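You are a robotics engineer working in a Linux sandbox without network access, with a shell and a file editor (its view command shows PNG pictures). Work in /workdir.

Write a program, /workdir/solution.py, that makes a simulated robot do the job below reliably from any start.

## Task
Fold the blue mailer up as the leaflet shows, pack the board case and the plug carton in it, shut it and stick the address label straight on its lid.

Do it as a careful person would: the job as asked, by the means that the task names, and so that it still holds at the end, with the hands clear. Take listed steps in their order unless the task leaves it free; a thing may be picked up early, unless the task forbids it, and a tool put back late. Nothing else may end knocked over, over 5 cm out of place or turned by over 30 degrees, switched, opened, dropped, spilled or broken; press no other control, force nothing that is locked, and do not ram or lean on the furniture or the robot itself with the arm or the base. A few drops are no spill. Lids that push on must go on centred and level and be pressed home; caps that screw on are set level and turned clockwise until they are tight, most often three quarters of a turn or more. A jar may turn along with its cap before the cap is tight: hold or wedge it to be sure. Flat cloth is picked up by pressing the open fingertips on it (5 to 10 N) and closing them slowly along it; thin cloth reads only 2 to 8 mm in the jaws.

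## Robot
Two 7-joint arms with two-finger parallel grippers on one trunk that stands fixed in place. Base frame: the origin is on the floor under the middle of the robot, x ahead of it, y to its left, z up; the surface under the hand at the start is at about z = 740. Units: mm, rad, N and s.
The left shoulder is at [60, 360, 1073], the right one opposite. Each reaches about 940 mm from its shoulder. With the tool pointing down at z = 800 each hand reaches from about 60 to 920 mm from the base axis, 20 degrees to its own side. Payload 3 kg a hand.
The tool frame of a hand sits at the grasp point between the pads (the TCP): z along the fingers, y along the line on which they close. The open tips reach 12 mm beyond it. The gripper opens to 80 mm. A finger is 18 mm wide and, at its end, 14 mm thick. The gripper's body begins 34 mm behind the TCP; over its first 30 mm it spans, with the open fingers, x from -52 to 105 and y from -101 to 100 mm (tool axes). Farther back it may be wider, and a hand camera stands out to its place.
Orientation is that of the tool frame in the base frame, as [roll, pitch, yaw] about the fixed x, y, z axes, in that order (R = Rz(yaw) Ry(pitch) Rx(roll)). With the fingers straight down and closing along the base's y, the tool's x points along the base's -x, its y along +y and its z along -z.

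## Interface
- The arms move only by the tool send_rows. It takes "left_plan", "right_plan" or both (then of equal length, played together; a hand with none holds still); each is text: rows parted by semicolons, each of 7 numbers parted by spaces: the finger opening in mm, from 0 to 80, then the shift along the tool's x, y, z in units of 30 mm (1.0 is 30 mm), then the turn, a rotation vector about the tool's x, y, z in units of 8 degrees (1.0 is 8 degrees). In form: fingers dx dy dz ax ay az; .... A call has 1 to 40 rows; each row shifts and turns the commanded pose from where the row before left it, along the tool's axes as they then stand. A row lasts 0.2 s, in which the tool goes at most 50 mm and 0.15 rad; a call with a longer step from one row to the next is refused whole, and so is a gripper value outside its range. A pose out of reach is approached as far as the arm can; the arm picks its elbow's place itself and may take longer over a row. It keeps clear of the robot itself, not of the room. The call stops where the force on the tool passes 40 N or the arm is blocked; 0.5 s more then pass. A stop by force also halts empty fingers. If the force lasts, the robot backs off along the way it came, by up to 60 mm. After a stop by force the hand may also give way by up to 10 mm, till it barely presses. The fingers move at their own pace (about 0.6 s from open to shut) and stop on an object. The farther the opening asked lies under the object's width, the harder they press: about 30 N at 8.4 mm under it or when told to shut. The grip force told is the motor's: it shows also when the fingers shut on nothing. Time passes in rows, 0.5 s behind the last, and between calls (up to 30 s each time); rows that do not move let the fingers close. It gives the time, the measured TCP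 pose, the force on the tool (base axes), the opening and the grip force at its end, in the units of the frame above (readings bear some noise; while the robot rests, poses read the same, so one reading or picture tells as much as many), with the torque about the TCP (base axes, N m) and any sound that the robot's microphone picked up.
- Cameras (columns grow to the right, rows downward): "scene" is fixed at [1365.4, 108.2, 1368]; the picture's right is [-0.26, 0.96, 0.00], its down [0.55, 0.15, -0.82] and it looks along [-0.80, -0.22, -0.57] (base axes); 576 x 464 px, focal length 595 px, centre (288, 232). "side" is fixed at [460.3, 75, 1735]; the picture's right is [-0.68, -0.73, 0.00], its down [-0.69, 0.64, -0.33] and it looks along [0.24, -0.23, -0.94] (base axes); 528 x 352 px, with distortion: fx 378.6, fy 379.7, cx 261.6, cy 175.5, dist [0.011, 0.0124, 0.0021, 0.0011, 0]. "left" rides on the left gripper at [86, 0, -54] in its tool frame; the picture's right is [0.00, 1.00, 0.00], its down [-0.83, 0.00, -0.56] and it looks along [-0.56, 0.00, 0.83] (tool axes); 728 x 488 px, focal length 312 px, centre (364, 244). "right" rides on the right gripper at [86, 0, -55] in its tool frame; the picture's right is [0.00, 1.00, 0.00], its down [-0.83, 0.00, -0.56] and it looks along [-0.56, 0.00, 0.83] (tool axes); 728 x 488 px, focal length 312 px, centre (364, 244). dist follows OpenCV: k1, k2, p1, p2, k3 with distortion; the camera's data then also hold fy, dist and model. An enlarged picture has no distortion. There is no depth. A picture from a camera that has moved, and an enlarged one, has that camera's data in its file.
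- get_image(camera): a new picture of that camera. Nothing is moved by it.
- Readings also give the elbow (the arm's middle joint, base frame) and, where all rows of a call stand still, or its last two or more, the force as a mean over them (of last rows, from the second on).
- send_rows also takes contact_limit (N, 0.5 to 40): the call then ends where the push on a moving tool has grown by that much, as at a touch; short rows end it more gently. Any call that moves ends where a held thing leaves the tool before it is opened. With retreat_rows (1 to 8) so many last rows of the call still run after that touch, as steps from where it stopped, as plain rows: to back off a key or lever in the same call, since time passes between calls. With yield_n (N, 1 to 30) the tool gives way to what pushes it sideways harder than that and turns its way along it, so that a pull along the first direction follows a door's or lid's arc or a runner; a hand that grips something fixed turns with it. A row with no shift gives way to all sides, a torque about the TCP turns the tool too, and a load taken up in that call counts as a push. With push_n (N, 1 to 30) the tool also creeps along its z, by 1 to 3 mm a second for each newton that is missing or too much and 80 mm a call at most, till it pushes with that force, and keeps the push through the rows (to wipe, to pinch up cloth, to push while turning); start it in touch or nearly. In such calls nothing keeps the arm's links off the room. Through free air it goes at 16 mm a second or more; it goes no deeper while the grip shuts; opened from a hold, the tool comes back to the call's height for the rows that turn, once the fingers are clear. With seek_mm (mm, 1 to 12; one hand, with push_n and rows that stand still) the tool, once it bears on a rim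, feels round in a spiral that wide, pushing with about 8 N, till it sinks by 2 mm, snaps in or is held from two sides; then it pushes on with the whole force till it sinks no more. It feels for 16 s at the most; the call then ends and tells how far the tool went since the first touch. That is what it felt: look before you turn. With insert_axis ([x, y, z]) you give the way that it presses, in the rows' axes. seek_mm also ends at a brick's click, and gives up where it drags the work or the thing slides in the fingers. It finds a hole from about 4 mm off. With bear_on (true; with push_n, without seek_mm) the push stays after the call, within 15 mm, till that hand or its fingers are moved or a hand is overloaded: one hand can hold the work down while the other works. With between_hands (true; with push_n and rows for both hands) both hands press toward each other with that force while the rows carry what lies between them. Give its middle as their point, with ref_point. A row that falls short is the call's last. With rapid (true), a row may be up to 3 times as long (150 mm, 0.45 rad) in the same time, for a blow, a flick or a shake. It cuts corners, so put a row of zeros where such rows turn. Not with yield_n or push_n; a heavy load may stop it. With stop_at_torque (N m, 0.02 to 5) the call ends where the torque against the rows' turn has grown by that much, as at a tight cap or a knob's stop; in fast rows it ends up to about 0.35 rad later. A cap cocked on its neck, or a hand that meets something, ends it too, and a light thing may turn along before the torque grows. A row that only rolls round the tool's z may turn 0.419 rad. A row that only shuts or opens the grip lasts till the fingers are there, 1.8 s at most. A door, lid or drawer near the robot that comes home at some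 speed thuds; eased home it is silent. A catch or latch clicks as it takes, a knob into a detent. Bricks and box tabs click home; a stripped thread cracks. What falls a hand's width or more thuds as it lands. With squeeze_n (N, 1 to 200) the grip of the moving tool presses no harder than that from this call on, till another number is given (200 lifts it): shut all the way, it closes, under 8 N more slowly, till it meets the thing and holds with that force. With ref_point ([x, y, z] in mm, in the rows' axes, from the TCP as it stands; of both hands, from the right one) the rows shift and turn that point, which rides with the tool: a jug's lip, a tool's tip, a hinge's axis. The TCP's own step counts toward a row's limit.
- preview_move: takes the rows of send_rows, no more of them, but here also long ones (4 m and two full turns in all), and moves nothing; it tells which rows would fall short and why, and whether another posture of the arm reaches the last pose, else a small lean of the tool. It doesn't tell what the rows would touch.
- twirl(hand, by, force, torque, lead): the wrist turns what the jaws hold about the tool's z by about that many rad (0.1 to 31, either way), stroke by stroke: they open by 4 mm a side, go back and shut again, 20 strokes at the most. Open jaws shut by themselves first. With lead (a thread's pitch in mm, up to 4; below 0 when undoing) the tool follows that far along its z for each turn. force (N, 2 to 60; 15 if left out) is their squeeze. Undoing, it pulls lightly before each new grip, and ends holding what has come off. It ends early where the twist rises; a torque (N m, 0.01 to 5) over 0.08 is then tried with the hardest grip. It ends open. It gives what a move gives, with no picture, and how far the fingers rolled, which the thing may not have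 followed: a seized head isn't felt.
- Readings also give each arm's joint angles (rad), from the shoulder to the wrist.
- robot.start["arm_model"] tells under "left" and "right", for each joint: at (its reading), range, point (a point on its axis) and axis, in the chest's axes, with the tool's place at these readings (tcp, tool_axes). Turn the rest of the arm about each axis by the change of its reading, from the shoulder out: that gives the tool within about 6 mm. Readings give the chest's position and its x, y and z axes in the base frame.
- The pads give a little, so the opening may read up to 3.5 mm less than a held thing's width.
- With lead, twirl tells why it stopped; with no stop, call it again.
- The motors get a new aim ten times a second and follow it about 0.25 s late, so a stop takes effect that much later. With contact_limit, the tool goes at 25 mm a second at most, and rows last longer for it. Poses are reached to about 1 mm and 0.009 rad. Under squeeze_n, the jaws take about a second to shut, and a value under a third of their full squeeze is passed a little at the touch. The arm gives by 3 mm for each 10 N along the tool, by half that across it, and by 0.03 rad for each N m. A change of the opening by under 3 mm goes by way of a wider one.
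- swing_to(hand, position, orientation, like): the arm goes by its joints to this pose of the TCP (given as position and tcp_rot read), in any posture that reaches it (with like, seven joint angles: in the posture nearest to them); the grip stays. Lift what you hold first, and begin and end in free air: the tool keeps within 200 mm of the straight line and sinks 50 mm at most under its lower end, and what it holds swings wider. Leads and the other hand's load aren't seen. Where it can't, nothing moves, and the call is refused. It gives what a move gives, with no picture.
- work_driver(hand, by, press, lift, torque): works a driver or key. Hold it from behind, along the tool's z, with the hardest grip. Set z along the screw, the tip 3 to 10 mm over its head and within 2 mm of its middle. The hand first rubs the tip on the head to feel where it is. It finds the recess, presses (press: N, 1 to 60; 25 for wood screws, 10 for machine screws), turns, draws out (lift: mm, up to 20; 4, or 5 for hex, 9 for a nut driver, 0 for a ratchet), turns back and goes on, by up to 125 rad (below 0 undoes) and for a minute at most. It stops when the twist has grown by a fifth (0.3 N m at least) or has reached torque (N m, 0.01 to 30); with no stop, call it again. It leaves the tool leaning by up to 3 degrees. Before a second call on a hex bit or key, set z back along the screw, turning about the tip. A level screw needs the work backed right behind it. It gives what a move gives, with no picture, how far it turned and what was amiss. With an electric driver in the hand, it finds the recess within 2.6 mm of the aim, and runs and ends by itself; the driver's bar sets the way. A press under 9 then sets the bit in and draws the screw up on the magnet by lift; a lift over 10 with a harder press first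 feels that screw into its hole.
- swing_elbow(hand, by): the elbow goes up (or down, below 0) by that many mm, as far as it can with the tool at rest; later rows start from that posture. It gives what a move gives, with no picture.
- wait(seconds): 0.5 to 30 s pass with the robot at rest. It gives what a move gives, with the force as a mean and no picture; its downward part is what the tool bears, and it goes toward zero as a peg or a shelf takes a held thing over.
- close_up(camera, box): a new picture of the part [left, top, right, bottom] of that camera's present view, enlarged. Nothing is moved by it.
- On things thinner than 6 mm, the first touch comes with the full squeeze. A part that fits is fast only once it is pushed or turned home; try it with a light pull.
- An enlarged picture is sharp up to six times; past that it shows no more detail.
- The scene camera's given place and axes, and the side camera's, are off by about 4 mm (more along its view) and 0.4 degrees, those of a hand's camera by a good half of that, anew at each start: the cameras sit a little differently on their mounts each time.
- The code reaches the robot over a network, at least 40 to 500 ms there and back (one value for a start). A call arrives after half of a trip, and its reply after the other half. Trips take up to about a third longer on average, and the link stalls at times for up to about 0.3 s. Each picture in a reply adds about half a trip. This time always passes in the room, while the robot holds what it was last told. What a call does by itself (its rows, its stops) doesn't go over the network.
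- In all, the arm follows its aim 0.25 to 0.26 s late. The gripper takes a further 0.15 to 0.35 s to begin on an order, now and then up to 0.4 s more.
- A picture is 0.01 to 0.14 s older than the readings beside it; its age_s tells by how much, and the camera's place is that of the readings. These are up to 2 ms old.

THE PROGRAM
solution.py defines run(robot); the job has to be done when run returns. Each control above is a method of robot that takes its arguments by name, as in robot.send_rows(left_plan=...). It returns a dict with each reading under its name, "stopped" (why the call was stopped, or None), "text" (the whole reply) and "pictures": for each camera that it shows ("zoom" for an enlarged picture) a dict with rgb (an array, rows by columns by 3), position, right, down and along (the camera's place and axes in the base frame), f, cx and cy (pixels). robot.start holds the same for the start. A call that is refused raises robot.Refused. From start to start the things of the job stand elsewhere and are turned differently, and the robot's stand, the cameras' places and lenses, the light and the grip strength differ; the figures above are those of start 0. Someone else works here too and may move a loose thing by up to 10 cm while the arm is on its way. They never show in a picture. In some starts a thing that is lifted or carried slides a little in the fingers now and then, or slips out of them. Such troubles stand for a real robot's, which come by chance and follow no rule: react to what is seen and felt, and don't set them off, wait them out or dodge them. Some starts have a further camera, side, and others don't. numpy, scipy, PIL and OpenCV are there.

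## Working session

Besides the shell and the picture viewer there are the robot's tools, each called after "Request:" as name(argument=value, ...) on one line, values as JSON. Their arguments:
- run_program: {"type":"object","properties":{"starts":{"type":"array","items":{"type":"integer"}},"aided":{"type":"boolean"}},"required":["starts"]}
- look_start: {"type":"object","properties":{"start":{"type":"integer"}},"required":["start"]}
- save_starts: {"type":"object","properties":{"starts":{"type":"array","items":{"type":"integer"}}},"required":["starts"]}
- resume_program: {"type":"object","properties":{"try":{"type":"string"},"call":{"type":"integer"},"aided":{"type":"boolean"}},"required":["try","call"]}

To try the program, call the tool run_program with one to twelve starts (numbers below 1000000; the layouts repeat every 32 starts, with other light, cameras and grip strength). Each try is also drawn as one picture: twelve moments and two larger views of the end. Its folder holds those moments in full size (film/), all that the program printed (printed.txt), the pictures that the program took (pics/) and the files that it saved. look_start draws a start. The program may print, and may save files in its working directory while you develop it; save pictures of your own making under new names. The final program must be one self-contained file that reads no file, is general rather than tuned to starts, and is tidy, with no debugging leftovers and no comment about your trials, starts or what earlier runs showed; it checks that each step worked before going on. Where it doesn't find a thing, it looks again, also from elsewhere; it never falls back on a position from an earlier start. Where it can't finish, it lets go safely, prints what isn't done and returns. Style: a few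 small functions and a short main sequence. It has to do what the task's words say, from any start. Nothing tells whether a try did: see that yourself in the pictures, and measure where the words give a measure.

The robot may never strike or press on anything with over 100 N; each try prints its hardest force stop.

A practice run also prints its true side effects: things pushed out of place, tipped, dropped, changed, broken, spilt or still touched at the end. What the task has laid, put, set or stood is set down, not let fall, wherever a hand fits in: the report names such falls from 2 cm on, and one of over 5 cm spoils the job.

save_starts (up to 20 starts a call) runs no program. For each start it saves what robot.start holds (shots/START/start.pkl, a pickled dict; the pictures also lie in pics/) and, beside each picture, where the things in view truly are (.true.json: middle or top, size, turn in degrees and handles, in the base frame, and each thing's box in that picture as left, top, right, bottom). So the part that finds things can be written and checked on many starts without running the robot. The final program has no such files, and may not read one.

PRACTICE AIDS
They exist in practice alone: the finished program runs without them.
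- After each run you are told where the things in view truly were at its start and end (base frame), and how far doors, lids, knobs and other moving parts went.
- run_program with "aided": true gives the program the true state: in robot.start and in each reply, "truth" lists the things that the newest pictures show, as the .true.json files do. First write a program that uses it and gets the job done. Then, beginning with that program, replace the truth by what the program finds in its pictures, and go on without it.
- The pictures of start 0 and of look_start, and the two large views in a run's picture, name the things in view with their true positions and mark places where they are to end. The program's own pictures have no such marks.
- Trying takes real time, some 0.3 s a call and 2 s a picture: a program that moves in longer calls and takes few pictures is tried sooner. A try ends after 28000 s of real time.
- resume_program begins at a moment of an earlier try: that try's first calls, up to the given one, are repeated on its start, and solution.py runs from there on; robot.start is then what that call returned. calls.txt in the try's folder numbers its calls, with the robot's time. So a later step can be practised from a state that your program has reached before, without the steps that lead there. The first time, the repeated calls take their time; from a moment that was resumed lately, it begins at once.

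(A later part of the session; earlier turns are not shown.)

View /workdir/runs/071_start321/film.png

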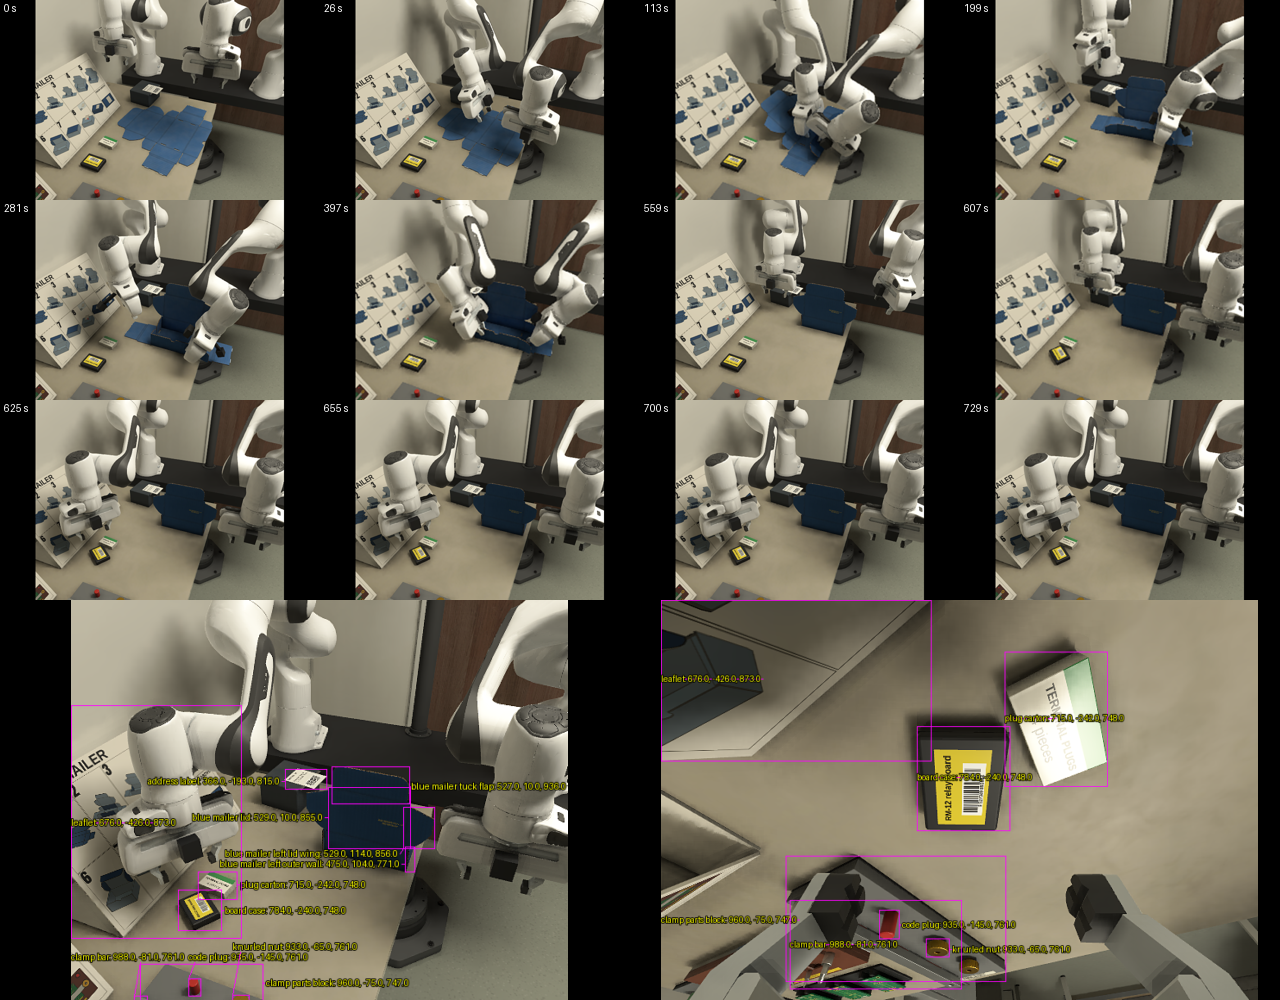

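```bash
cd /workdir && cat dev/core.py dev/job.py
```

```text
"""Folds the blue mailer, packs the board case and the plug carton in it, shuts it and sticks the label on."""
import contextlib
import itertools
import re

import cv2
import numpy as np
from scipy.optimize import least_squares
from scipy.spatial.transform import Rotation

HANDS = ('left', 'right')
SHOULDER = {'left': np.array([60., 360, 1073]), 'right': np.array([60., -360, 1073])}
TABLE = 740.0
TIP = 12.0          # the fingertips reach this far beyond the TCP
FINGER = 14.0       # thickness of a finger
ROWS = 24           # rows sent in one call
UP = np.array([0., 0, 1])
GIVE = np.array([.2, .2, .3])      # mm that an arm gives for each newton


class Trouble(Exception):
    """A step did not work."""


def need(condition, trouble):
    if not condition:
        raise Trouble(trouble)


def vec(*a):
    return np.array(a, float)


def sin(a):
    return np.sin(np.radians(a))


def cos(a):
    return np.cos(np.radians(a))


def wrap(a, period=360):
    return (a + period / 2) % period - period / 2


def bearing(v):
    return np.degrees(np.arctan2(v[1], v[0]))


def rot(axis, a):
    return Rotation.from_euler(axis, a, degrees=True).as_matrix()


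def tool(heading, lean=0, side=0):
    """Fingers down, camera toward heading; the top leans toward the camera and to its right."""
    return rot('z', heading) @ rot('y', lean) @ rot('x', side) @ np.diag([1., -1, -1])


def split(hand, p, R):
    """Heading (in the wrist's range, so that it can be interpolated) and tilt of a tool pose."""
    axis = np.cross([0, 0, 1], -R[:, 2])
    tilt = axis / (np.linalg.norm(axis) + 1e-12) * np.arctan2(np.linalg.norm(axis), -R[2, 2])
    x = Rotation.from_rotvec(-tilt).apply(R[:, 0])
    low = bearing(SHOULDER[hand] - p + 220 * R[:, 2]) % 360 - (225 if hand == 'left' else 135)
    return (bearing(x) - low) % 360 + low, tilt


class Frame:
    """A frame on the table. With side -1 its x is mirrored, so that one routine serves both ends of the box."""

    def __init__(self, origin, yaw, side=1):
        self.o, self.yaw, self.side = vec(*origin), yaw, side
        self.R = rot('z', yaw) * vec(side, 1, 1)

    def mirrored(self, side):
        return Frame(self.o, self.yaw, side)

    def at(self, x, y, yaw):
        return Frame(self.out((x, y, 0)), self.yaw + yaw)

    def near(self, other, distance, angle):
        return np.linalg.norm(self.o - other.o) < distance and abs(wrap(self.yaw - other.yaw)) < angle

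    def tool_out(self, R):
        return self.R @ R * vec(1, self.side, 1)

    def tool_into(self, R):
        return self.R.T @ R * vec(1, self.side, 1)

    def out(self, p):
        return self.o + np.asarray(p, float) @ self.R.T

    def into(self, p):
        return (np.asarray(p, float) - self.o) @ self.R


class Arms:
    """Both arms. A pose is (point midway between the fingertips, orientation, opening) in self.frame."""

    def __init__(self, robot):
        self.robot = robot
        self.frame = Frame((0, 0, 0), 0)
        self.now = robot.start if 'left_position' in robot.start else robot.wait(seconds=0.5)
        self.aim = {h: (*self.measured(h), self.now[h + '_grip_width']) for h in HANDS}
        self.off = {h: np.zeros(3) for h in HANDS}      # how far a free hand came to rest beside its aim
        self.clicks = 0

    def measured(self, hand):
        R = Rotation.from_euler('xyz', self.now[hand + '_tcp_rot']).as_matrix()
        return vec(*self.now[hand + '_position']) + TIP * R[:, 2], R

    def tip(self, hand):
        return self.frame.into(self.measured(hand)[0])

    def goal(self, hand):
        return self.frame.into(self.aim[hand][0])

    def facing(self, hand):
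        return self.frame.tool_into(self.aim[hand][1])

    def force(self, hand):
        return vec(*self.now[hand + '_wrist_force']) @ self.frame.R

    def width(self, hand):
        return self.now[hand + '_grip_width']

    def grips(self, hand, thickness):
        return abs(self.width(hand) - thickness) < 1.5 + .2 * thickness

    def absolute(self, hand, way):
        """The way's poses in the base frame; what a pose leaves out stays as it was."""
        poses = [self.aim[hand]]
        for p, R, g in ((*w, None, None, None)[:3] for w in way):
            p0, R0, g0 = poses[-1]
            poses.append((p0 if p is None else self.frame.out(p), R0 if R is None else self.frame.tool_out(R),
                          g0 if g is None else g))
        return poses[1:]

    def steps(self, hand, way, step, turn):
        out = []
        for (p0, R0, _), (p, R, g) in zip([self.aim[hand]] + way, way):
            (h0, t0), (h1, t1) = split(hand, p0, R0), split(hand, p, R)
            swing = abs(h1 - h0) + np.degrees(np.linalg.norm(t1 - t0))
            n = int(max(np.linalg.norm(p - p0) / step, swing / turn)) + 1
            for k in np.arange(1, n + 1) / n:
                Q = Rotation.from_rotvec(t0 + k * (t1 - t0)).as_matrix() @ tool(h0 + k * (h1 - h0))
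                out.append((p0 + k * (p - p0), Q, g))
        return out

    def plan(self, hand, poses):
        rows, start = [], (self.aim[hand][0] + self.off[hand], *self.aim[hand][1:])
        for (p0, R0, _), (p, R, g) in zip([start] + poses, poses):
            shift = R0.T @ (p - TIP * R[:, 2] - p0 + TIP * R0[:, 2]) / 30
            turn = Rotation.from_matrix(R0.T @ R).as_rotvec(degrees=True) / 8
            rows.append(' '.join(f'{x:.5f}' for x in (np.clip(g, 0, 80), *shift, *turn)))
        return ';'.join(rows)

    def arrive(self, hand, poses):
        self.aim[hand] = poses[-1]
        error = self.measured(hand)[0] - poses[-1][0]
        at_rest = len(poses) > 3 and np.allclose(poses[-4][0], poses[-1][0]) and np.linalg.norm(self.force(hand)) < 1.6
        self.off[hand] = .7 * error * (at_rest and 1.2 < np.linalg.norm(error) < 9)

    def play(self, ways, step, turn, retries, options):
        poses = {h: self.steps(h, way, step, turn) for h, way in ways.items()}
        n = max(map(len, poses.values()))
        poses = {h: (p + p[-1:] * n)[:n] for h, p in poses.items()}
        for i in range(0, n, ROWS):
            idle = {h: [self.aim[h]] * 3 for h in HANDS if h not in ways}
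            rows = {h + '_plan': self.plan(h, p[i:i + ROWS]) for h, p in poses.items()}
            self.now = self.robot.send_rows(**rows, **options)
            self.clicks += self.now['text'].count('click')
            for h, p in poses.items():
                self.arrive(h, p[i:i + ROWS])
            stopped = self.now['stopped']
            short = [h for h in HANDS if stopped or h + ' hand out of reach' in self.now['text']]
            for h in short:
                self.aim[h], self.off[h] = (*self.measured(h), self.aim[h][2]), np.zeros(3)
            row = i + ROWS
            if short and not stopped:
                retries -= .7
                need(retries >= 0, 'a place is out of reach')
            if stopped:
                for h, way in idle.items():
                    if np.linalg.norm(way[0][0] - self.aim[h][0]) > 1.5:
                        self.play({h: way}, 4, turn, retries - 1, {})
                if 'contact_limit' in options and 'limit at 40' not in stopped:
                    return True
                retries -= .3 if 'left the tool' in stopped else 1
                need(retries >= 0, 'an arm is held up: ' + stopped)
                row, step = i + int((re.findall(r'row (\d+)', stopped) or [1])[0]) - 1, min(step, 10)
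            for h in ways:
                self.raise_elbow(h)
            if short and row < n:
                return self.play({h: p[row:] + p[-1:] for h, p in poses.items()}, step, turn, retries, options)
        return False

    def raise_elbow(self, hand, leeway=70):
        """Turning the tool makes the elbow wander sideways; a free hand's elbow is brought back up."""
        p, R = self.aim[hand][:2]
        across = np.cross(p - 222 * R[:, 2] - SHOULDER[hand], UP)
        aside = (self.now[hand + '_elbow'] - SHOULDER[hand]) @ across / np.linalg.norm(across)
        if abs(aside) > leeway and np.linalg.norm(self.force(hand)) < 5 and not 1.5 < self.width(hand) < 13:
            self.now = self.robot.swing_elbow(hand=hand, by=200)
            for h in HANDS if self.now['stopped'] else ():
                self.off[h] = self.measured(h)[0] - self.aim[h][0]

    def move(self, ways, step=40, turn=8, retries=2, **options):
        """Takes each hand through its list of poses; tells whether a touch ended the move.
        A stop by force slackens both arms, so the idle hand takes up its hold again before the move goes on."""
        return self.play({h: self.absolute(h, way) for h, way in ways.items()}, step, turn, retries, options)

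    def go(self, hand, *way, **options):
        return self.move({hand: way}, **options)

    def bear(self, hand, force, axes=(1, 1, 1), tries=4, tolerance=2.0):
        """Shifts the hand's aim until it feels that force along the given axes."""
        for _ in range(tries):
            excess = (self.force(hand) - force) * axes
            if np.linalg.norm(excess) < tolerance:
                return True
            self.go(hand, (self.goal(hand) + excess * GIVE,), (), ())
        return False


HINGE_Y, HINGE_Z = 56.3, 1.5        # the front wall's crease
LID = 60.3          # height of the shut lid
CARRY = 92          # height of the fingertips with an item that is to pass over the walls
FORWARD = 23        # lean toward the box's front that keeps a wrist clear of the upright lid
STILL = ((),) * 3   # poses that let an arm settle
OUTWARD = {'left': 1, 'right': -1}


def stand(arms, hand):
    """Lowers the fingertips until they just touch the table, or to its level where they are past its edge."""
    x, y, _ = arms.goal(hand)
    for z in (.5, -.3, -1.1, -1.9):
        arms.go(hand, ((x, y, z),), *STILL, step=3)
        if arms.force(hand)[2] > 1.6:
            return arms.go(hand, ((x, y, z + (arms.force(hand)[2] - .5) * GIVE[2]),))
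    arms.go(hand, ((x, y, z + .5 - arms.tip(hand)[2] + arms.off[hand][2]),), *STILL)


def press(arms, hand, gap, force):
    """Presses down on what lies about gap below the fingertips."""
    arms.go(hand, (arms.goal(hand) - (gap + 1 + force * GIVE[2]) * UP,), *STILL, step=4)
    arms.bear(hand, force * UP, axes=(.6, .6, 1), tolerance=3)


def nudge(arms, hand, out, push):
    """Creeps inward until an edge pushes back, apart from the drag of the table under the fingertips."""
    for _ in range(10):
        f = arms.force(hand)
        missing = push + np.clip(f[2], 0, 4) - f @ out
        if missing < 1:
            return True
        arms.go(hand, (arms.goal(hand) - .5 * missing * out + max(0, f[2] - 1.5) * GIVE * UP,), (), ())
    return False


def lift_edge(arms, hand, out, radius, push, angle, lean=0.0):
    """Raises a flat panel by rubbing its edge upward. The hand stands on the table 5 mm outside the edge.
    The first stroke only leaves the edge standing clear of the table; the second takes it higher up the finger."""
    foot, R = arms.goal(hand), arms.facing(hand)

    def arc(rest, a, slack=0.0):
        tip = Rotation.from_rotvec(np.cross(UP, out) * lean * max(0, a - 15), degrees=True).as_matrix()
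        turn = radius * ((cos(a) - cos(rest)) * out + (sin(a) - sin(rest)) * UP)
        return corner + turn + FINGER * tip @ out + slack * out, tip @ R
    for rest, top in ((0, 29), (4, angle)):
        arms.go(hand, (foot - 6 * out,), *STILL, step=3)
        need(nudge(arms, hand, out, push), 'the finger does not feel the edge')
        corner = arms.goal(hand) - FINGER * out
        arms.go(hand, *[arc(rest, a) for a in np.linspace(rest, top, int(top / 4))], step=12)
        if not rest:
            arms.go(hand, *[arc(0, 29 - 3 * k, k) for k in range(1, 8)], (foot + 3 * UP + 3 * out, R), (foot,), step=12)


def stance(arms, holder, worker):
    """Where along the front wall the worker goes, and the holder's pose on the blank for a given y, z and lean."""
    x, xs, tilt, spread = 55, (0, -20, -5), 0, 70
    if radius(holder, arms.frame.o) > 790:
        x, xs, tilt, spread = 25, (-120, -38, -55), 12, 0
    elif arms.frame.into(SHOULDER[worker])[1] < 0:
        x, xs = -55, (20, 20, 15)
    return x, lambda y, z, lean: ((np.interp(y, (-200, -80, -32), xs), y, z + tilt / 5), tool(-90, lean, tilt), spread)


def push_blank(arms, hand):
    """The fingertips stand behind a back ear and push the blank toward its front."""
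    back = arms.goal(hand), arms.facing(hand), arms.aim[hand][2]
    arms.go(hand, ((131, -126, 60), tool(-90, -2), 0), ((131, -126, 8),), *STILL)
    stand(arms, hand)
    arms.go(hand, (arms.goal(hand) + (0, 25, 0),), *STILL, step=4)
    arms.go(hand, ((131, -104, 10),), ((131, -104, 60),), back, *STILL)


def crease_back(arms, holder, worker):
    """The holder keeps the back wall down while the worker lifts the blank's front, which then stays in the air."""
    x, hold = stance(arms, holder, worker)
    arms.move({worker: [((x, 134, 8),), *STILL], holder: [hold(-74, 12, 22), *STILL]})
    stand(arms, worker)
    press(arms, holder, 6.5, 16)
    lift_edge(arms, worker, vec(0, 1, 0), 170.8, 5, 84, lean=.4)
    arms.go(worker, ((x, 60, 150),), ((x, 140, 120),), ((x, 150, 60), tool(180, -10, 34)))


def raise_front(arms, holder, worker, gap):
    """The worker goes under the front wall's edge, at the height gap, and swings it over while the holder presses the floor down."""
    def finger(y, z):
        return vec(x, y, z) + FINGER * vec(0, cos(34), -sin(34)), tool(180, -10, 34)

    def behind(a):
        r = np.interp(a, (45, 110, 150), (52, 45, 43))
        return finger(HINGE_Y + r * cos(a), HINGE_Z + r * sin(a))
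    x, hold = stance(arms, holder, worker)
    arms.move({holder: [hold(-80, 30, 22), hold(-80, 100, 14), hold(8, 100, 14), hold(8, 56, 14)],
               worker: [finger(130, gap + 2), finger(92, gap)]}, step=20)
    arms.move({holder: [hold(10, 26, 14), hold(12, 10, 14), *STILL], worker: [finger(92, 42), behind(44)]}, step=4)
    press(arms, holder, 5.5, 18)
    arms.go(worker, *[behind(a) for a in range(50, 96, 5)], (), behind(70), behind(44), step=6)
    arms.go(holder, hold(12, 12, 14), hold(-32, 12, 8), *STILL, step=10)
    press(arms, holder, 8, 22)
    arms.go(worker, *[behind(a) for a in range(50, 156, 5)], *STILL, step=6)
    arms.robot.wait(seconds=20)
    arms.go(worker, *[behind(a) for a in range(140, 59, -10)], ((x, 125, 90),))
    arms.go(holder, hold(-28, 30, 0), hold(-28, 200, 0), hold(-200, 260, 0))


def pinch_front(arms, hand, x, lean, z):
    R = tool(180, lean)
    arms.go(hand, ((x - 66 * sin(lean), 68, z + 66), R, 46), ((x, 66, z),), *STILL)
    arms.go(hand, ((x, HINGE_Y, z), R, 0), *STILL)
    need(arms.grips(hand, 3.5), 'the front wall is not between the fingers')


def let_go(arms, hand, facing=None):
    """Opens the fingers, takes the palm forward from the lid, and draws back along the tool."""
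    p, R = arms.goal(hand) + (0, 11, 0), arms.facing(hand) if facing is None else facing
    arms.go(hand, (None, None, 46), *STILL, *STILL, (p, R), (p - 70 * R[:, 2],))


def raise_back(arms, holder, worker, start, x, side, lean, tilt):
    """The holder presses on a side panel while the worker swings the lid, and with it the back wall, forward."""
    def behind(a):
        R = tool(-90, np.interp(a, (40, 90, 125, 160), (0, 42, 42, 22)), side * np.interp(a, (90, 125), (1, .7)))
        r = np.interp(a, (40, 90, 125, 150), (219, 194, 74, 66))
        touch = vec(x, -HINGE_Y - r * cos(a), HINGE_Z + r * sin(a))
        return touch + 10 * R[:, 0] + np.interp(a, (40, 90), (26, 0)) * R[:, 2], R
    arms.move({holder: [((-196, 48, 150), tool(188, lean, tilt), 0), ((-196, 28, 16),), *STILL],
               worker: [((x, -266, 200), tool(-90, 0, side), 0), (behind(start - 3)[0] - (0, 6, 0), behind(start - 3)[1])]})
    press(arms, holder, 12 - tilt / 5 - lean / 10, 20)
    need(arms.tip(holder)[2] < 6 + tilt / 5 + lean / 10, 'the fingertips do not reach the blank')
    arms.go(worker, *[behind(a) for a in np.linspace(start - 3, 90, 12)], step=20)
    arms.go(worker, *[behind(a) for a in np.linspace(92, 125, 8)], step=20)
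    arms.go(worker, *[behind(a) for a in range(128, 150, 3)], *STILL)
    for a in (152, 155, 158, 161, 164):
        arms.go(worker, behind(a), *STILL)
        if arms.force(worker)[2] > 25:
            break
    arms.robot.wait(seconds=25)
    arms.go(worker, *[behind(a) for a in np.linspace(150, 110, 6)], ((x, -140, 150),), ((2 * x, -200, 260), tool(-90, 0, side)), step=25)
    arms.go(holder, ((-196, 32, 60),), ((-170, 70, 120), tool(180, lean - 3)))


def slide(arms, hand, target):
    """Slides the box, held by a wall, to the target frame; a half turn is made clockwise."""
    p, R, start = arms.goal(hand), arms.facing(hand), arms.frame
    turn = wrap(target.yaw - start.yaw + 36) - 36
    frames = [Frame(start.o + k * (target.o - start.o), start.yaw + k * turn, start.side) for k in np.linspace(0, 1, 10)]
    arms.frame = end = frames[-1]
    arms.go(hand, *[(end.into(f.out(p)), end.tool_into(f.tool_out(R))) for f in frames], *STILL, step=15, turn=5)


def fold_ears(arms, hand):
    """Swings the back ear and then the front ear in, well past square, since the card springs back."""
    back = [((125, -34, 30), tool(-5, 31, -7), 78), ((125, -17, 33), tool(5, 35, 0), 78), ((116, -9, 35), tool(25, 31, 5), 68),
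            ((102, -2, 35), tool(41, 26, 14), 59), ((83, 2, 32), tool(57, 22, 21), 52),
            ((60, -2, 31), tool(73, 23, 23), 48), ((44, -11, 31), tool(84, 24, 24), 48),
            ((31, -25, 30), tool(94, 25, 25), 48)]
    arms.go(hand, ((190, -100, 150), tool(0, 33, -12), 0), ((170, -114, 50),), ((118, -114, 40),), *STILL, step=25)
    arms.go(hand, (None, None, 80), *STILL, ((118, -102, 40),), *STILL, step=5)
    arms.go(hand, ((170, -110, 46),), ((185, -70, 90),), ((170, -36, 50), *back[0][1:]), ((155, -36, 34),), *STILL, step=20)
    arms.go(hand, back[0], *STILL, step=10)
    for b in back[1:]:
        arms.go(hand, b, (), (), step=8, turn=5)
    arms.robot.wait(seconds=4)
    arms.go(hand, *back[-2:3:-1], ((105, 0, 45),), ((135, 10, 110),), ((165, 85, 90), tool(90, FORWARD - 3), 80), step=15)

    def front(a):
        return vec(90 + 47 + 36 * cos(a), HINGE_Y - 36 * sin(a), 30),
    arms.go(hand, front(-60), *STILL)
    arms.go(hand, *[front(a) for a in range(-40, 121, 10)], *STILL, step=5)
    arms.robot.wait(seconds=4)
    arms.go(hand, *[front(a) for a in range(110, 20, -15)], ((175, 30, 90),), ((185, 40, 130), tool(50, 10)), *STILL)


def raise_side(arms, holder, worker):
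    """The holder tips the box, so that the worker gets a finger under the side panel's edge and swings it up."""
    def corner(x, z, side, less=13, g=0):
        R = tool(90, FORWARD - less, side)
        return vec(x, 6, z) + (FINGER + g / 2) * R[:, 1], R, g
    p, R = arms.goal(holder), arms.facing(holder)
    pivot, tip = vec(-110, 0, 0), rot('y', -9)
    arms.move({holder: [(pivot + tip @ (arms.tip(holder) - pivot), tip @ R)]}, turn=3)
    arms.move({worker: [corner(222, 110, 22), corner(220, 28, 22), *STILL]})
    arms.go(worker, corner(204, 28, 22), *STILL, step=5)
    arms.move({holder: [(p, R)], worker: [corner(195, 28, 22)]}, step=3, turn=3)
    arms.go(worker, corner(184, 46, 24), corner(171, 60, 26), corner(158, 70, 26), *STILL, step=6)
    arms.go(worker, corner(136, 80, 26), corner(115, 85, 25), corner(93, 88, 22), *STILL, step=6)
    arms.go(worker, corner(72, 95, 18, 13, 35), corner(52, 88, 15, 8, 70), *STILL, step=5)
    arms.go(worker, corner(42, 76, 14, 3, 70), corner(38, 66, 12, 0, 70), *STILL, step=5)


def straddle(arms, hand):
    """Takes the side wall and its lining between the open jaws and draws them together."""
    arms.go(hand, ((88, 6, 47), tool(90, FORWARD, 8)), *STILL, step=4)
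    for x, z, side, g in ((77, 47, 4, 46), (80, 39, 0, 37), (83, 34, 0, 28)):
        arms.go(hand, ((x, 6, z), tool(90, FORWARD, side), g), *STILL, step=4)


def lock_side(arms, hand):
    """Pinches the double wall together and rocks it, which works the tabs down into their slots; then presses them home."""
    arms.clicks = 0
    stroke = [(89, 12, 6), (90, 0, 6), (90, 0, 0), (91, -6, 0), (89, 12, 14)]
    for x, side, g in [(84, -6, 24), (86, -6, 17), (87, 0, 14), (88, 6, 11)] + 3 * stroke:
        if arms.clicks < 2:
            arms.go(hand, ((x, 6, 33), tool(90, FORWARD, side), g), *STILL, step=4, turn=3)
    arms.go(hand, (None, None, 40), *STILL, ((90, 34, 100), tool(90, FORWARD)), (None, None, 0), *STILL, ((86, 6, 72),), *STILL)
    for z in range(66, 50, -2):
        arms.go(hand, ((86, 6, z),), *STILL)
        if arms.force(hand)[2] > 15:
            break
    arms.go(hand, ((86, 20, 110),), ((170, 50, 150), tool(60, FORWARD - 3), 60), *STILL)


def pinch_side(arms, hand, lean):
    arms.go(hand, ((89, 40, 110), tool(90, lean), 40), ((89, 20, 42),), *STILL)
    arms.go(hand, (None, None, 0), *STILL)
    need(arms.grips(hand, 10), 'the side wall is not between the fingers')


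def radius(hand, p):
    return np.linalg.norm((p - SHOULDER[hand])[:2])


def reaching(hand, p, z, tilt):
    """Pose with the closed fingers' lowest corner over a far point; the tool leans toward the shoulder no more than it must."""
    heading, r = bearing(p - SHOULDER[hand]), radius(hand, p)
    R = tool(heading, -np.interp(r, (762, 792, 832, 872, 891), (8, 12, 25, 38, 46)), tilt)
    touch = vec(*p[:2], z) - np.clip(r - 891, 0, 20) * vec(cos(heading), sin(heading), 0)
    return touch + R[:, :2] @ (vec(6, 11) * np.clip(10 * R[2, :2], -1, 1)), R, 0


def draw_nearer(arms, hand, spot, end, tilt):
    """Presses on an item, behind its middle so that it does not tip, and drags it as long as the finger stays on top."""
    length, z = np.linalg.norm(end - spot), 15
    way = np.linspace(spot, end, 2 + int(length / 45)) + 5 * (spot - end) / length
    arms.go(hand, reaching(hand, way[0], 28, tilt), *STILL)
    for k, p in enumerate(way):
        arms.go(hand, reaching(hand, p, z, tilt), *STILL, step=10 if k else 4)
        arms.bear(hand, 6 * UP, axes=UP, tolerance=1.5)
        z += arms.goal(hand)[2] - reaching(hand, p, z, tilt)[0][2]
        if arms.force(hand)[2] < 2:
            break
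    arms.go(hand, reaching(hand, p, 110, tilt), *STILL)


def above(hand, item, z):
    """Pose from which the jaws close across an item, with the camera on the shoulder's side."""
    back = bearing(SHOULDER[hand] - item.o)
    heading = back + wrap(item.yaw - back, 180)
    return vec(item.o[0] + 7 * cos(heading), item.o[1] + 7 * sin(heading), z), tool(heading, 4), 80


def take(arms, hand, item):
    arms.go(hand, above(hand, item, 30), *STILL)
    need(not arms.go(hand, above(hand, item, 6), *STILL, step=8, contact_limit=10), 'the fingers have met something')
    arms.go(hand, (None, None, 0), *STILL)
    need(arms.width(hand) > 30, 'the fingers have shut on nothing')
    arms.go(hand, above(hand, item, CARRY)[:2], *STILL, step=20)


def put_in(arms, hand, x, width):
    arms.go(hand, ((x, 10, CARRY),), ((x, 6, 80),), *STILL, step=30)
    for z in (26, *range(20, 8, -2)):
        if arms.grips(hand, width) and arms.force(hand)[2] < 3:
            arms.go(hand, ((x, 6, z),), *STILL, step=10)
    arms.go(hand, (None, None, width + 9), *STILL)
    arms.go(hand, ((x, 12, 75),), ((x, 16, 100), None, 80), *STILL)


def fold_wing(arms, hand):
    """With the hand level, the front finger swings the wing round, and the jaws then pinch it flat on the lid."""
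    def front_finger(a, g):
        r, corner = (np.interp(a, (0, 90), (38, 44)), FINGER) if a <= 90 else (30, 0)
        return vec(85 + r * cos(a) + 1.5 * sin(a), -54 + r * sin(a) - 1.5 * cos(a) - corner - g / 2, 118), tool(0, 70), g
    for p, lean in (((215, -60, 150), 35), ((175, -110, 145), 50)):
        arms.go(hand, (p, tool(0, lean), 36))
        arms.raise_elbow(hand, 30)
    arms.go(hand, ((140, -108, 132), tool(0, 62)), front_finger(-20, 36), *STILL)
    arms.go(hand, *[front_finger(a, 36) for a in range(-10, 91, 10)], *STILL, step=6)
    for a, g in ((105, 35), (120, 31), (135, 26), (150, 20), (165, 13)):
        arms.go(hand, front_finger(a, g), *STILL, step=5)
    arms.go(hand, ((55, -52, 118), None, 0), *STILL)
    arms.robot.wait(seconds=2)
    arms.go(hand, front_finger(130, 34), *STILL, front_finger(100, 40), ((130, -45, 125),), ((165, -40, 135), tool(0, 60)), ((215, -20, 150), tool(0, 30)), step=15)


def flap_point(lid, flap, r):
    """A point on the tuck flap's outer face, r from its crease, and that face's normal."""
    a = lid + flap
    normal = vec(0, -cos(a), sin(a))
    return vec(-28, -55.3 + 109 * sin(lid) + r * sin(a), 61.2 + 109 * cos(lid) + r * cos(a)) + 1.5 * normal, normal


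def on_flap(lid, flap, r, lean=14, side=-12):
    """Pose in which the closed fingertips' rounded edge bears on the tuck flap."""
    (touch, normal), R = flap_point(lid, flap, r), tool(90, lean, side)
    return touch + 4 * normal - 5 * np.sign(normal @ -R[:, 0]) * R[:, 0] + 4 * R[:, 2], R, 0


def under_flap(lid, flap, lean):
    """Pose in which the flap's free edge rests against the side of the closed fingers."""
    R = tool(90, lean, -12)
    return flap_point(lid, flap, 50)[0] + 9 * R[:, 0] + 10 * R[:, 2], R, 0


def hold_wall_down(arms, hand):
    """Keeps the slanted fingertips on the side wall's top; they push inward too, so as not to slip off it."""
    if arms.force(hand)[2] < 15 or np.linalg.norm(arms.tip(hand) - (93, 0, 62)) > 8:
        arms.go(hand, ((150, 0, 120), tool(0, 38), 70), ((93, 0, 72),), *STILL)
        arms.go(hand, ((92, 0, 54),), *STILL, step=4)
    arms.bear(hand, vec(7, 0, 26), axes=(.6, .6, 1), tolerance=3)


def swing_lid(arms, hand, start):
    arms.go(hand, ((-200, 30, 260), tool(120), 0), ((-150, -60, 260), tool(90, 0, -25)), ((-30, -95, 250),), on_flap(start - 8, 0, 36, 0, -25), *STILL)
    arms.go(hand, *[on_flap(a, 0, 38, 0, -25) for a in np.arange(start, 79, 6)], on_flap(82, 0, 42, 12), *STILL, step=15)


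def crease_flap(arms, hand):
    """Bends the flap down over the front wall, then pushes its free edge up and in."""
    arms.go(hand, *[on_flap(88, a, 42, 12) for a in (0, 12, 24, 36, 46)], *STILL, step=4)
    for clear in range(1, 12, 2):
        p, R, _ = under_flap(87, 52, 11)
        arms.go(hand, (p + (0, clear, 0), R), *STILL, step=4)
        if arms.force(hand)[2] < 7:
            break
    for lid, flap, lean in ((80, 70, 12), (70, 86, 14), (62, 92, 16), (56, 98, 18), (50, 112, 20), (46, 124, 22)):
        arms.go(hand, under_flap(lid, flap, lean), *STILL, step=5)
    arms.robot.wait(seconds=6)
    arms.go(hand, under_flap(51, 100, 18), under_flap(53, 80, 14), under_flap(53, 60, 14), ((-28, 105, 115),), ((-40, 80, 140),), *STILL, step=8)


def tuck_flap(arms, hand, more):
    """Bends the flap in and draws the lid down by it, until its edge is behind the front wall."""
    arms.go(hand, ((-40, 100, 160), tool(90, 14, -12), 0), ((-40, 80, 140),))
    for lid, flap in ((53, 55), (54, 75), (54, 90), (54, 105), (54, 120), (60, 122), (66, 121), (69, 117), (71, 112)):
        arms.go(hand, on_flap(lid, flap + more * (flap > 115), 29), *STILL, step=5)
    arms.go(hand, ((-28, 100, 70),), ((-28, 105, 115),), ((-40, 80, 140),), *STILL, step=10)


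def press_lid(arms, holder, worker):
    """Presses the lid home and draws it forward, which squares the back wall."""
    arms.go(holder, ((110, 0, 90),), ((230, -20, 150),))
    arms.go(worker, ((0, 26, 140), tool(90, 4)), ((0, 26, 100),), *STILL, step=15)
    for z in (80, 68, 62, 59, 57, 55):
        arms.go(worker, ((0, 32, z),), *STILL, step=5)
        if arms.force(worker)[2] > 12:
            break
    for _ in range(5):
        arms.bear(worker, 13 * UP, axes=(1, 0, 1))
        if arms.force(worker)[1] > -6:
            arms.go(worker, (arms.goal(worker) + (0, 2.5, 0),), *STILL)
    arms.robot.wait(seconds=6)
    arms.go(worker, ((0, 44, 140),), ((-200, 40, 150), tool(150), 80), *STILL)


def peel_label(arms, hand):
    """Pinches the label's overhanging end and lifts it off the feeder."""
    arms.go(hand, ((0, 62, 96), None, 26), ((0, 56, 80),), *STILL)
    arms.go(hand, ((0, 42, 77),), ((0, 30, 77),), *STILL, step=8)
    arms.go(hand, ((0, 30, 79), None, 14), *STILL, ((0, 30, 84), None, 0), *STILL)
    arms.go(hand, ((0, 27, 100),), ((0, 22, 120),), ((0, 16, 140),), ((0, 16, 165),), step=6)


def lay_label(arms, holder, worker, x):
    """Lays the label down from its far end on; the worker holds it while the holder's finger slips out from under it."""
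    def held(a):
        return (x, -43 + 71 * cos(a), LID + 71 * sin(a)), tool(180, 0, 50)
    arms.go(holder, (vec(0, 0, 40) + held(45)[0], held(45)[1]), *STILL)
    arms.go(holder, held(45), *STILL, step=5)
    arms.go(holder, *[held(a) for a in (38, 31, 24, 17, 11)], *STILL, step=3)
    arms.go(worker, ((x + 170, -70, 130), tool(-40, 36), 0), ((x + 45, -50, 95), tool(-55, 40)), ((x + 8, -26, LID + 14),), *STILL)
    press(arms, worker, 10, 6)
    p, R = arms.goal(holder), arms.facing(holder)
    arms.go(holder, (p - 6 * R[:, 1], R, 12), *STILL)
    arms.go(holder, (p - 6 * R[:, 1] + vec(0, 45, 0),), *STILL, step=4)
    arms.go(holder, ((x - 20, 80, 120),), ((-150, 40, 140), tool(150, -12, 40)), ((-210, -20, 150), tool(150)), ((-230, -20, 150), tool(170, 20)), turn=6)


def rub_label(arms, hand, x):
    arms.go(hand, (arms.goal(hand) + 15 * UP,), ((x, -32, LID + 12), tool(-90)))
    for y in (-32, -16, 0, 16, 32):
        for g in (0, 32):
            arms.go(hand, ((x, y, LID + 7), None, g), (), ((x, y, LID + 2),), ((x, y, LID - 2.5),), *STILL)
            arms.go(hand, ((x, y, LID + 7),))
    arms.go(hand, ((x, 20, 130),), ((170, 20, 160), tool(0, 0), 80), *STILL)
```

```bash
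cd /workdir && cat dev/steps.py
```

```text
# ---------------------------------------------------------------- the steps: look, act, look again

FLOOR = Frame((0, 0, TABLE), 0)
LABEL = 'address label'
DEPTH = 457         # free depth of the table, from its edge to the leaflet
LABEL_X = -19       # where the leaflet shows the label on the lid
# Places of the box in the table's frame. The second of each pair is for a robot that stands at the table's corner,
# where the right arm barely reaches the box and leaves most of the work to the left one.
PLACES = {('end', 1): ((235, -112, -90), (215, -115, 10)),
          ('end', -1): ((190, -112, -90), (165, -135, -118)),
          'halfway': ((175, -115, -270), (230, -190, -30)),
          ('packing', 'left'): ((175, -255, -295), (168, -142, 52)),
          ('packing', 'right'): ((110, -112, -270), None),
          ('wing', 1): ((200, -115, -270), (195, -125, 50)),
          ('wing', -1): ((200, -115, -270), (250, -135, 54)),
          'closing': ((200, -115, -270), (270, -210, 55))}


def carries(arms, hand):
    return arms.aim[hand][2] == 0 and arms.width(hand) > 30


def look_round(arms, eyes, target):
    """Gives pictures from where the hands are, and then twice more with the free hands on either side of the target."""
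    yield eyes.look()
    posts = {h: vec(np.clip(target[0], 560, 660), target[1] + 200 * OUTWARD[h], TABLE + 240) for h in HANDS}
    free = [h for h in HANDS if arms.goal(h)[2] > 95 and not carries(arms, h) and radius(h, posts[h]) < 780]
    for heading in (100, 50) if free else ():
        home = {h: [((*arms.goal(h)[:2], 240), arms.facing(h)), (arms.goal(h),)] for h in free}
        arms.move({h: [home[h][0], (arms.frame.into(posts[h]), arms.frame.tool_into(tool(OUTWARD[h] * heading))), *STILL] for h in free})
        views = eyes.look()
        arms.move(home)
        yield views


def see_mailer(arms, eyes, expected={}):
    """Finds the mailer and works in its frame from now on; gives its crease angles."""
    need(any(eyes.find_mailer(views, expected) for views in look_round(arms, eyes, eyes.box().o)), 'the mailer is not to be seen')
    arms.frame = eyes.box(arms.frame.side)
    return eyes.shape


def see(arms, eyes, name, near, within, ground=WOOD):
    found = next(filter(None, (eyes.find(views, name, near, within, ground) for views in look_round(arms, eyes, near))), None)
    need(found, f'the {name} is not to be seen')
    return found


def survey(arms, eyes):
    """Finds the blank, sets the cameras right on it, and gives the table's frame."""
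    for shift in (0, 60, -60):
        if eyes.find_blank(eyes.look()):
            break
        arms.frame = FLOOR
        arms.move({h: [((520 + shift, 300 * OUTWARD[h], 300), tool(180, -10), 80), *STILL] for h in HANDS})
    else:
        raise Trouble('the blank is not to be seen')
    middle, views = eyes.box().out((0, -50, 0)), []
    arms.frame = Frame(middle, bearing(middle) / 2)
    for x, y, z, turn in ((0, 130, 200, 0), (50, 115, 170, 80)):
        arms.move({h: [((x, OUTWARD[h] * y, z), tool(180 - OUTWARD[h] * turn, 20), 80), *STILL] for h in HANDS})
        views += eyes.look()
    need(eyes.find_blank(views), 'the blank has moved')
    arms.move({'left': [((50, 150, 130),)], 'right': [((-90, -150, 190), tool(-30)), *STILL]})
    label = see(arms, eyes, LABEL, arms.frame.out((-280, -130, FEEDER)), 300)
    eyes.label = Frame(label.o, bearing(middle) + wrap(label.yaw - bearing(middle), 180))
    eyes.table = table_edge(views, eyes.label)
    eyes.corner = int(abs(wrap(eyes.table.yaw)) > 22)


def hands_at_blank(arms, eyes):
    """The hand on the front wall's side, then the one on the lid's side."""
    side = 1 if cos(eyes.shape['yaw'] - eyes.table.yaw) > 0 else -1
    arms.frame = eyes.box(side)
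    return HANDS[::side]


def approach_blank(arms, eyes, holder, worker):
    """Brings the hands over the blank, and pushes it away from the leaflet if its flap could catch under that."""
    for _ in range(3):
        aimed_at, (x, hold) = arms.frame, stance(arms, holder, worker)
        arms.move({worker: [((x, 134, 60), tool(180, 0, 2), 0), *STILL], holder: [hold(-74, 60, 22), *STILL]})
        see_mailer(arms, eyes)
        if arms.frame.near(aimed_at, 8, 3):
            break
    room = eyes.table.into(arms.frame.out([(65, -275, 0), (-65, -275, 0)]))[:, 1].min() + DEPTH
    if room < 9 and not eyes.corner:
        push_blank(arms, holder)
        see_mailer(arms, eyes)


def fold_front(arms, eyes):
    worker, holder = hands_at_blank(arms, eyes)
    approach_blank(arms, eyes, holder, worker)
    raised = eyes.shape['front'] > 22
    if eyes.shape['back'] < 20 and not raised:
        crease_back(arms, holder, worker)
    elif not raised:
        _, hold = stance(arms, holder, worker)
        arms.go(holder, hold(-74, 5.5, 22), *STILL, step=4)
    raise_front(arms, holder, worker, 22 if raised else 50)
    need(see_mailer(arms, eyes, {'front': 86, 'back': 30})['front'] > 70, 'the front wall has sprung back')


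def fold_back(arms, eyes):
    holder, worker = hands_at_blank(arms, eyes)
    if eyes.corner:
        arms.frame = arms.frame.mirrored(-arms.frame.side)
    to_feeder = np.linalg.norm(eyes.label.o - arms.frame.out((-196, 28, 0)))
    tilt = np.interp(to_feeder, (175, 230), (22, 11))       # keeps the holder's palm off the feeder
    raise_back(arms, holder, worker, min(eyes.shape['back'], 80), *((52, -21, 16) if eyes.corner else (-5, 0, 3)), tilt)
    ears = {('back ear', s): -40 for s in (1, -1)}
    need(see_mailer(arms, eyes, {'front': 72, 'back': 92, 'lid': 0, **ears})['back'] > 78, 'the back wall has sprung back')


def place(eyes, name):
    x, y, yaw = PLACES[name][eyes.corner]
    if eyes.corner and name == ('packing', 'left'):      # as far from the items as the feeder allows
        x -= np.interp(eyes.table.into(eyes.label.o)[1], (-325, -300), (65, 0))
    return eyes.table.at(x, y, yaw)


def place_mailer(arms, eyes, hand, *places):
    """Slides the mailer through these places."""
    for target in places:
        slide(arms, hand, target)
    eyes.shape.update(x=arms.frame.o[0], y=arms.frame.o[1], yaw=arms.frame.yaw)


def check_place(arms, eyes, expected={}):
    wanted = arms.frame
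    see_mailer(arms, eyes, expected)
    need(arms.frame.near(wanted, 25, 12), 'the mailer has not followed the hand')


def carry_round(arms, eyes, hand, side, lean, *places):
    arms.frame = eyes.box(side)
    pinch_side(arms, hand, lean)
    place_mailer(arms, eyes, hand, *places)
    let_go(arms, hand)


def turn_end_out(arms, eyes, side):
    """Turns the box so that this end lies before the hand that is to fold it."""
    target, yaw = place(eyes, ('end', side)), wrap(eyes.shape['yaw'] - eyes.table.yaw)
    if abs(wrap(eyes.shape['yaw'] - target.yaw)) < 35:
        return
    if side > 0:
        hand, _ = hands_at_blank(arms, eyes)
        pinch_front(arms, hand, -68, 18, 34)
        past_feeder = [eyes.table.at(155, -115, yaw - 25), eyes.table.at(158, -115, -84)]
        place_mailer(arms, eyes, hand, *(past_feeder if yaw > -65 and not eyes.corner else [target]))
        let_go(arms, hand, tool(180, 32))
    else:
        carry_round(arms, eyes, 'left', 1, 12 if eyes.corner else 16, target)
        arms.go('left', ((50, 85, 115),), ((-170, 70, 130), tool(150, 20)), *STILL)
    check_place(arms, eyes, {'front': 86})


def hold_front(arms, eyes, side):
    """A hand holds the front wall at the other end; gives it and the hand that is free to work at this end."""
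    holder, worker = HANDS[::-1 if eyes.corner else side]
    arms.frame = eyes.box(side)
    if not arms.grips(holder, 3.5):
        if arms.goal(holder)[1] < -HINGE_Y and arms.goal(holder)[2] > 200:      # behind the upright lid
            arms.go(holder, ((-180, -90, 250),), ((-180, 60, 170), tool(180, 20)))
        pinch_front(arms, holder, *((-60, 28, 35) if side > 0 else (-52, 34, 40)))
        arms.bear(holder, 8 * UP)
    return holder, worker


def turn_ears_in(arms, eyes, side):
    turn_end_out(arms, eyes, side)
    holder, worker = hold_front(arms, eyes, side)
    if not arms.frame.near(place(eyes, ('end', side)), 15, 8):
        place_mailer(arms, eyes, holder, place(eyes, ('end', side)))
        check_place(arms, eyes)
    fold_ears(arms, worker)
    ears = {('front ear', side): 90, ('back ear', side): 87}
    shape = see_mailer(arms, eyes, {**ears, 'front': 90, 'back': 86})
    need(min(shape[ear] for ear in ears) > 25, 'an ear has sprung back')
    shape.update(ears)


def roll_side(arms, eyes, side):
    holder, worker = hold_front(arms, eyes, side)
    if eyes.shape['side', side] < 25 or see_mailer(arms, eyes, {('side', side): 70})['side', side] < 70:
        raise_side(arms, holder, worker)
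        straddle(arms, worker)
    else:
        arms.go(worker, ((88, 20, 110), tool(90, FORWARD), 70), ((84, 6, 40),), ((84, 6, 34), None, 34), *STILL, step=15)
    lock_side(arms, worker)
    eyes.shape.update({(name, side): 90 for name in ('front ear', 'back ear', 'rim', 'lining')})
    need(see_mailer(arms, eyes, {('side', side): 90})['side', side] > 80 and arms.clicks > 1, 'the tabs have not clicked home')
    let_go(arms, holder)
    if eyes.corner:
        arms.frame = eyes.table
        arms.go(holder, (arms.goal(holder) + 50 * UP,), ((-140, -420, 170), tool(180)), *STILL)
    else:
        arms.go(holder, ((-170, 70, 150), tool(150, 20)), *STILL)
    see_mailer(arms, eyes)


def turn_round(arms, eyes):
    """Turns the open front to the robot and draws the box near, away from the items."""
    if abs(wrap(eyes.shape['yaw'] - place(eyes, 'halfway').yaw)) < 45:
        return
    if eyes.corner:
        carry_round(arms, eyes, 'left', -1, 12, place(eyes, 'halfway'))
        arms.frame = eyes.box()
        arms.go('left', ((60, 160, 120), tool(90, 4), 80), *STILL)
    else:
        arms.frame = eyes.box()
        arms.go('left', ((-260, 0, 200), tool(180)))
        carry_round(arms, eyes, 'right', 1, 16, place(eyes, 'closing'), place(eyes, ('packing', 'right')))
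        arms.go('right', ((60, 20, 100), tool(90, 4)), ((-250, 10, CARRY), None, 80))
        arms.go('left', ((220, 20, 135), tool(30, 10), 80), *STILL)
    check_place(arms, eyes)


def stand_by(arms, eyes):
    arms.frame = eyes.table
    if eyes.corner:
        return arms.go('left', ((400, -30, 130), tool(140), 80), *STILL)
    arms.go('left', ((285, 140, 115), tool(180), 80), *STILL)
    arms.go('right', ((330, -420, 155), tool(180, 0, -15), 80), *STILL)


def grip_front(arms, eyes, hand):
    """The hand goes round its own end of the box and pinches the front wall."""
    arms.frame = eyes.box(-OUTWARD[hand])
    if np.linalg.norm(arms.goal(hand)[:2] - (-25, 66)) > 40:
        arms.go(hand, ((-250, 10, 100), tool(110)), ((-170, 65, 100), tool(135)), ((-40, 75, 105), tool(170, 6)))
    pinch_front(arms, hand, -25, 6, 38)


def leave_front(arms, hand):
    let_go(arms, hand)
    arms.go(hand, ((-60, 70, 135),), ((-215, 30, 150), None, 80), *STILL)


def bring_to(arms, eyes, hand, target):
    """Slides the box to a place, unless it is there already. The way leads round the label's feeder."""
    if not eyes.box().near(target, 25, 10):
        grip_front(arms, eyes, hand)
        place_mailer(arms, eyes, hand, *[place(eyes, 'halfway')] * (not eyes.corner), target)
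        leave_front(arms, hand)
        check_place(arms, eyes)


def fetch(arms, eyes, name, item):
    """Brings a hand over the item. One that lies too far off, or behind the upright lid, is first dragged aside."""
    across = eyes.table.into(item.o)[1]
    hand, tilt = ('left', 0) if across > -125 or eyes.corner else ('right', np.interp(across, (-335, -245), (-10, 18)))
    bring_to(arms, eyes, hand, place(eyes, ('packing', hand)))
    if eyes.corner:
        stand_by(arms, eyes)

    def handy(p, margin=0):
        x, y, _ = eyes.box().into(p)
        return min(785 - radius(hand, p), 999 if eyes.corner else x - 235 if hand == 'left' else -x - y / 2 - 315) > margin
    arms.frame = FLOOR
    for _ in range(6):
        line = np.linspace(item.o, eyes.table.out((290, -45, 0) if hand == 'left' else (335, -350, 0)), 60)
        over = above(hand, item, 105) if handy(item.o) else (reaching(hand, line[12], 110, tilt)[0], reaching(hand, item.o, 0, tilt)[1], 80)
        arms.go(hand, over, *STILL)
        aimed_at, item = item, see(arms, eyes, name, item.o, 150)
        if item.near(aimed_at, 15, 20):
            if handy(aimed_at.o):
                return hand, item
            end = next((p for p in line if handy(p, 15)), line[-1])
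            draw_nearer(arms, hand, item.o, end, tilt)
            item = see(arms, eyes, name, end, 150)
    raise Trouble(f'the {name} does not come within reach')


def in_box(eyes, item):
    x, y, _ = eyes.box().into(item.o)
    return abs(x) < 70 and abs(y) < 35


def pack(arms, eyes, name, x, width):
    stand_by(arms, eyes)
    item = see(arms, eyes, name, eyes.table.out((380, -220, 0)), 330)
    see_mailer(arms, eyes)
    if in_box(eyes, item):
        return
    hand, item = fetch(arms, eyes, name, item)
    take(arms, hand, item)
    arms.frame, beside = eyes.box(), (OUTWARD[hand] * 255, 10, CARRY)
    arms.go(hand, ((beside[0], min(arms.goal(hand)[1], 0) * .7, CARRY), tool(90, 4)), (beside,), *STILL, step=30)
    need(arms.grips(hand, width), f'the {name} has slipped out of the fingers')
    see_mailer(arms, eyes)
    put_in(arms, hand, x, width)
    item = see(arms, eyes, name, arms.frame.out((x / 2, 0, CARD)), 70, BLUE)
    arms.go(hand, (beside + 6 * UP,), *STILL)
    need(in_box(eyes, item), f'the {name} is not in the box')
    see_mailer(arms, eyes)


def turn_wings_in(arms, eyes):
    nearer = 1 if eyes.table.into(eyes.box().o)[1] > -185 else -1
    for side in (nearer, -nearer):
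        worker, holder = HANDS[::side]
        if eyes.shape['wing', side] < 80:
            grip_front(arms, eyes, holder)
            if not arms.frame.near(place(eyes, ('wing', side)), 10, 5):
                place_mailer(arms, eyes, holder, place(eyes, ('wing', side)))
            arms.bear(holder, 8 * UP)
            see_mailer(arms, eyes)
            fold_wing(arms, worker)
            leave_front(arms, holder)
            need(see_mailer(arms, eyes, {('wing', side): 100})['wing', side] > 80, 'a wing has sprung back')


def shut_lid(arms, eyes):
    if eyes.shape['lid'] < 20:
        bring_to(arms, eyes, 'left', place(eyes, 'closing'))
    side = -1 if eyes.corner else 1
    arms.frame, (holder, worker) = eyes.box(side), HANDS[::side]
    for more in (0, 0, 0, 4, 8, None):
        if eyes.shape['lid'] + eyes.shape['flap'] > 145:
            break
        need(more is not None, 'the flap does not go behind the front wall')
        hold_wall_down(arms, holder)
        if eyes.shape['flap'] < 45:
            swing_lid(arms, worker, eyes.shape['lid'])
            crease_flap(arms, worker)
            see_mailer(arms, eyes, {'lid': 47, 'flap': 64, 'back': 87})
        else:
            tuck_flap(arms, worker, more)
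            see_mailer(arms, eyes, {'lid': 58, 'flap': 75, 'back': 87})
    press_lid(arms, holder, worker)
    eyes.shape.update({('wing', 1): 90, ('wing', -1): 90})
    need(see_mailer(arms, eyes, {'lid': 90, 'flap': 88})['lid'] > 82, 'the lid has not stayed shut')


def stick_label(arms, eyes):
    for _ in range(3):
        arms.frame = eyes.label
        arms.go('right', ((0, 52, 165), tool(180, 0, 50), 80), *STILL)
        seen = see(arms, eyes, LABEL, eyes.label.o + FEEDER * UP, 130)
        eyes.label = Frame(seen.o, eyes.label.yaw + wrap(seen.yaw - eyes.label.yaw, 180))
        if eyes.label.near(arms.frame, 10, 5):
            break
    arms.frame = eyes.label
    peel_label(arms, 'right')
    need(not eyes.find(eyes.look(), LABEL, eyes.label.o + FEEDER * UP, 10), 'the label has stayed on its feeder')
    see_mailer(arms, eyes)
    lay_label(arms, 'right', 'left', LABEL_X)
    rub_label(arms, 'left', LABEL_X)
    need(see_mailer(arms, eyes)['lid'] > 82, 'the lid has opened')
    label = see(arms, eyes, LABEL, arms.frame.out((LABEL_X, 0, LID + 2)), 50, BLUE)
    need(abs(wrap(label.yaw - arms.frame.yaw, 180)) < 8, 'the label is askew')


def back_off(arms):
    """Sets down what a hand still holds, opens the fingers and takes both hands clear."""
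    arms.frame = FLOOR
    for hand in HANDS:
        if carries(arms, hand):
            arms.go(hand, ((*arms.goal(hand)[:2], 4),), step=10, contact_limit=5)
        arms.go(hand, (None, None, arms.width(hand) + 12), *STILL)
        p, rise = arms.goal(hand), -arms.facing(hand)[:, 2]
        arms.go(hand, (p + np.clip(130 - p[2], 0, 80) * rise,), (None, None, 80), *STILL, step=15)


STEPS = (('looking over the table', survey),
         ('raising the front wall', fold_front),
         ('raising the back wall', fold_back),
         ('turning the first ears in', turn_ears_in, 1),
         ('rolling the first side wall', roll_side, 1),
         ('turning the other ears in', turn_ears_in, -1),
         ('rolling the other side wall', roll_side, -1),
         ('turning the box round', turn_round),
         ('packing the board case', pack, 'board case', -29, 54),
         ('packing the plug carton', pack, 'plug carton', 37, 40),
         ('turning the wings in', turn_wings_in),
         ('shutting the lid', shut_lid),
         ('sticking the label on', stick_label))


def run(robot):
    arms, eyes = Arms(robot), Eyes(robot)
    for number, (name, step, *details) in enumerate(STEPS):
        for attempt in range(5):
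            try:
                if attempt and number:
                    see_mailer(arms, eyes, {k: eyes.shape[k] for k in ('front', 'back', 'lid', 'flap', ('side', 1), ('side', -1))})
                step(arms, eyes, *details)
                break
            except (Trouble, robot.Refused) as trouble:
                print(f'Trouble in {name}: {trouble}')
                with contextlib.suppress(Trouble, robot.Refused):
                    back_off(arms)
        else:
            return print('Not done: ' + ', '.join(step[0] for step in STEPS[number:]))
    print('The mailer is packed, shut and labelled.')
```

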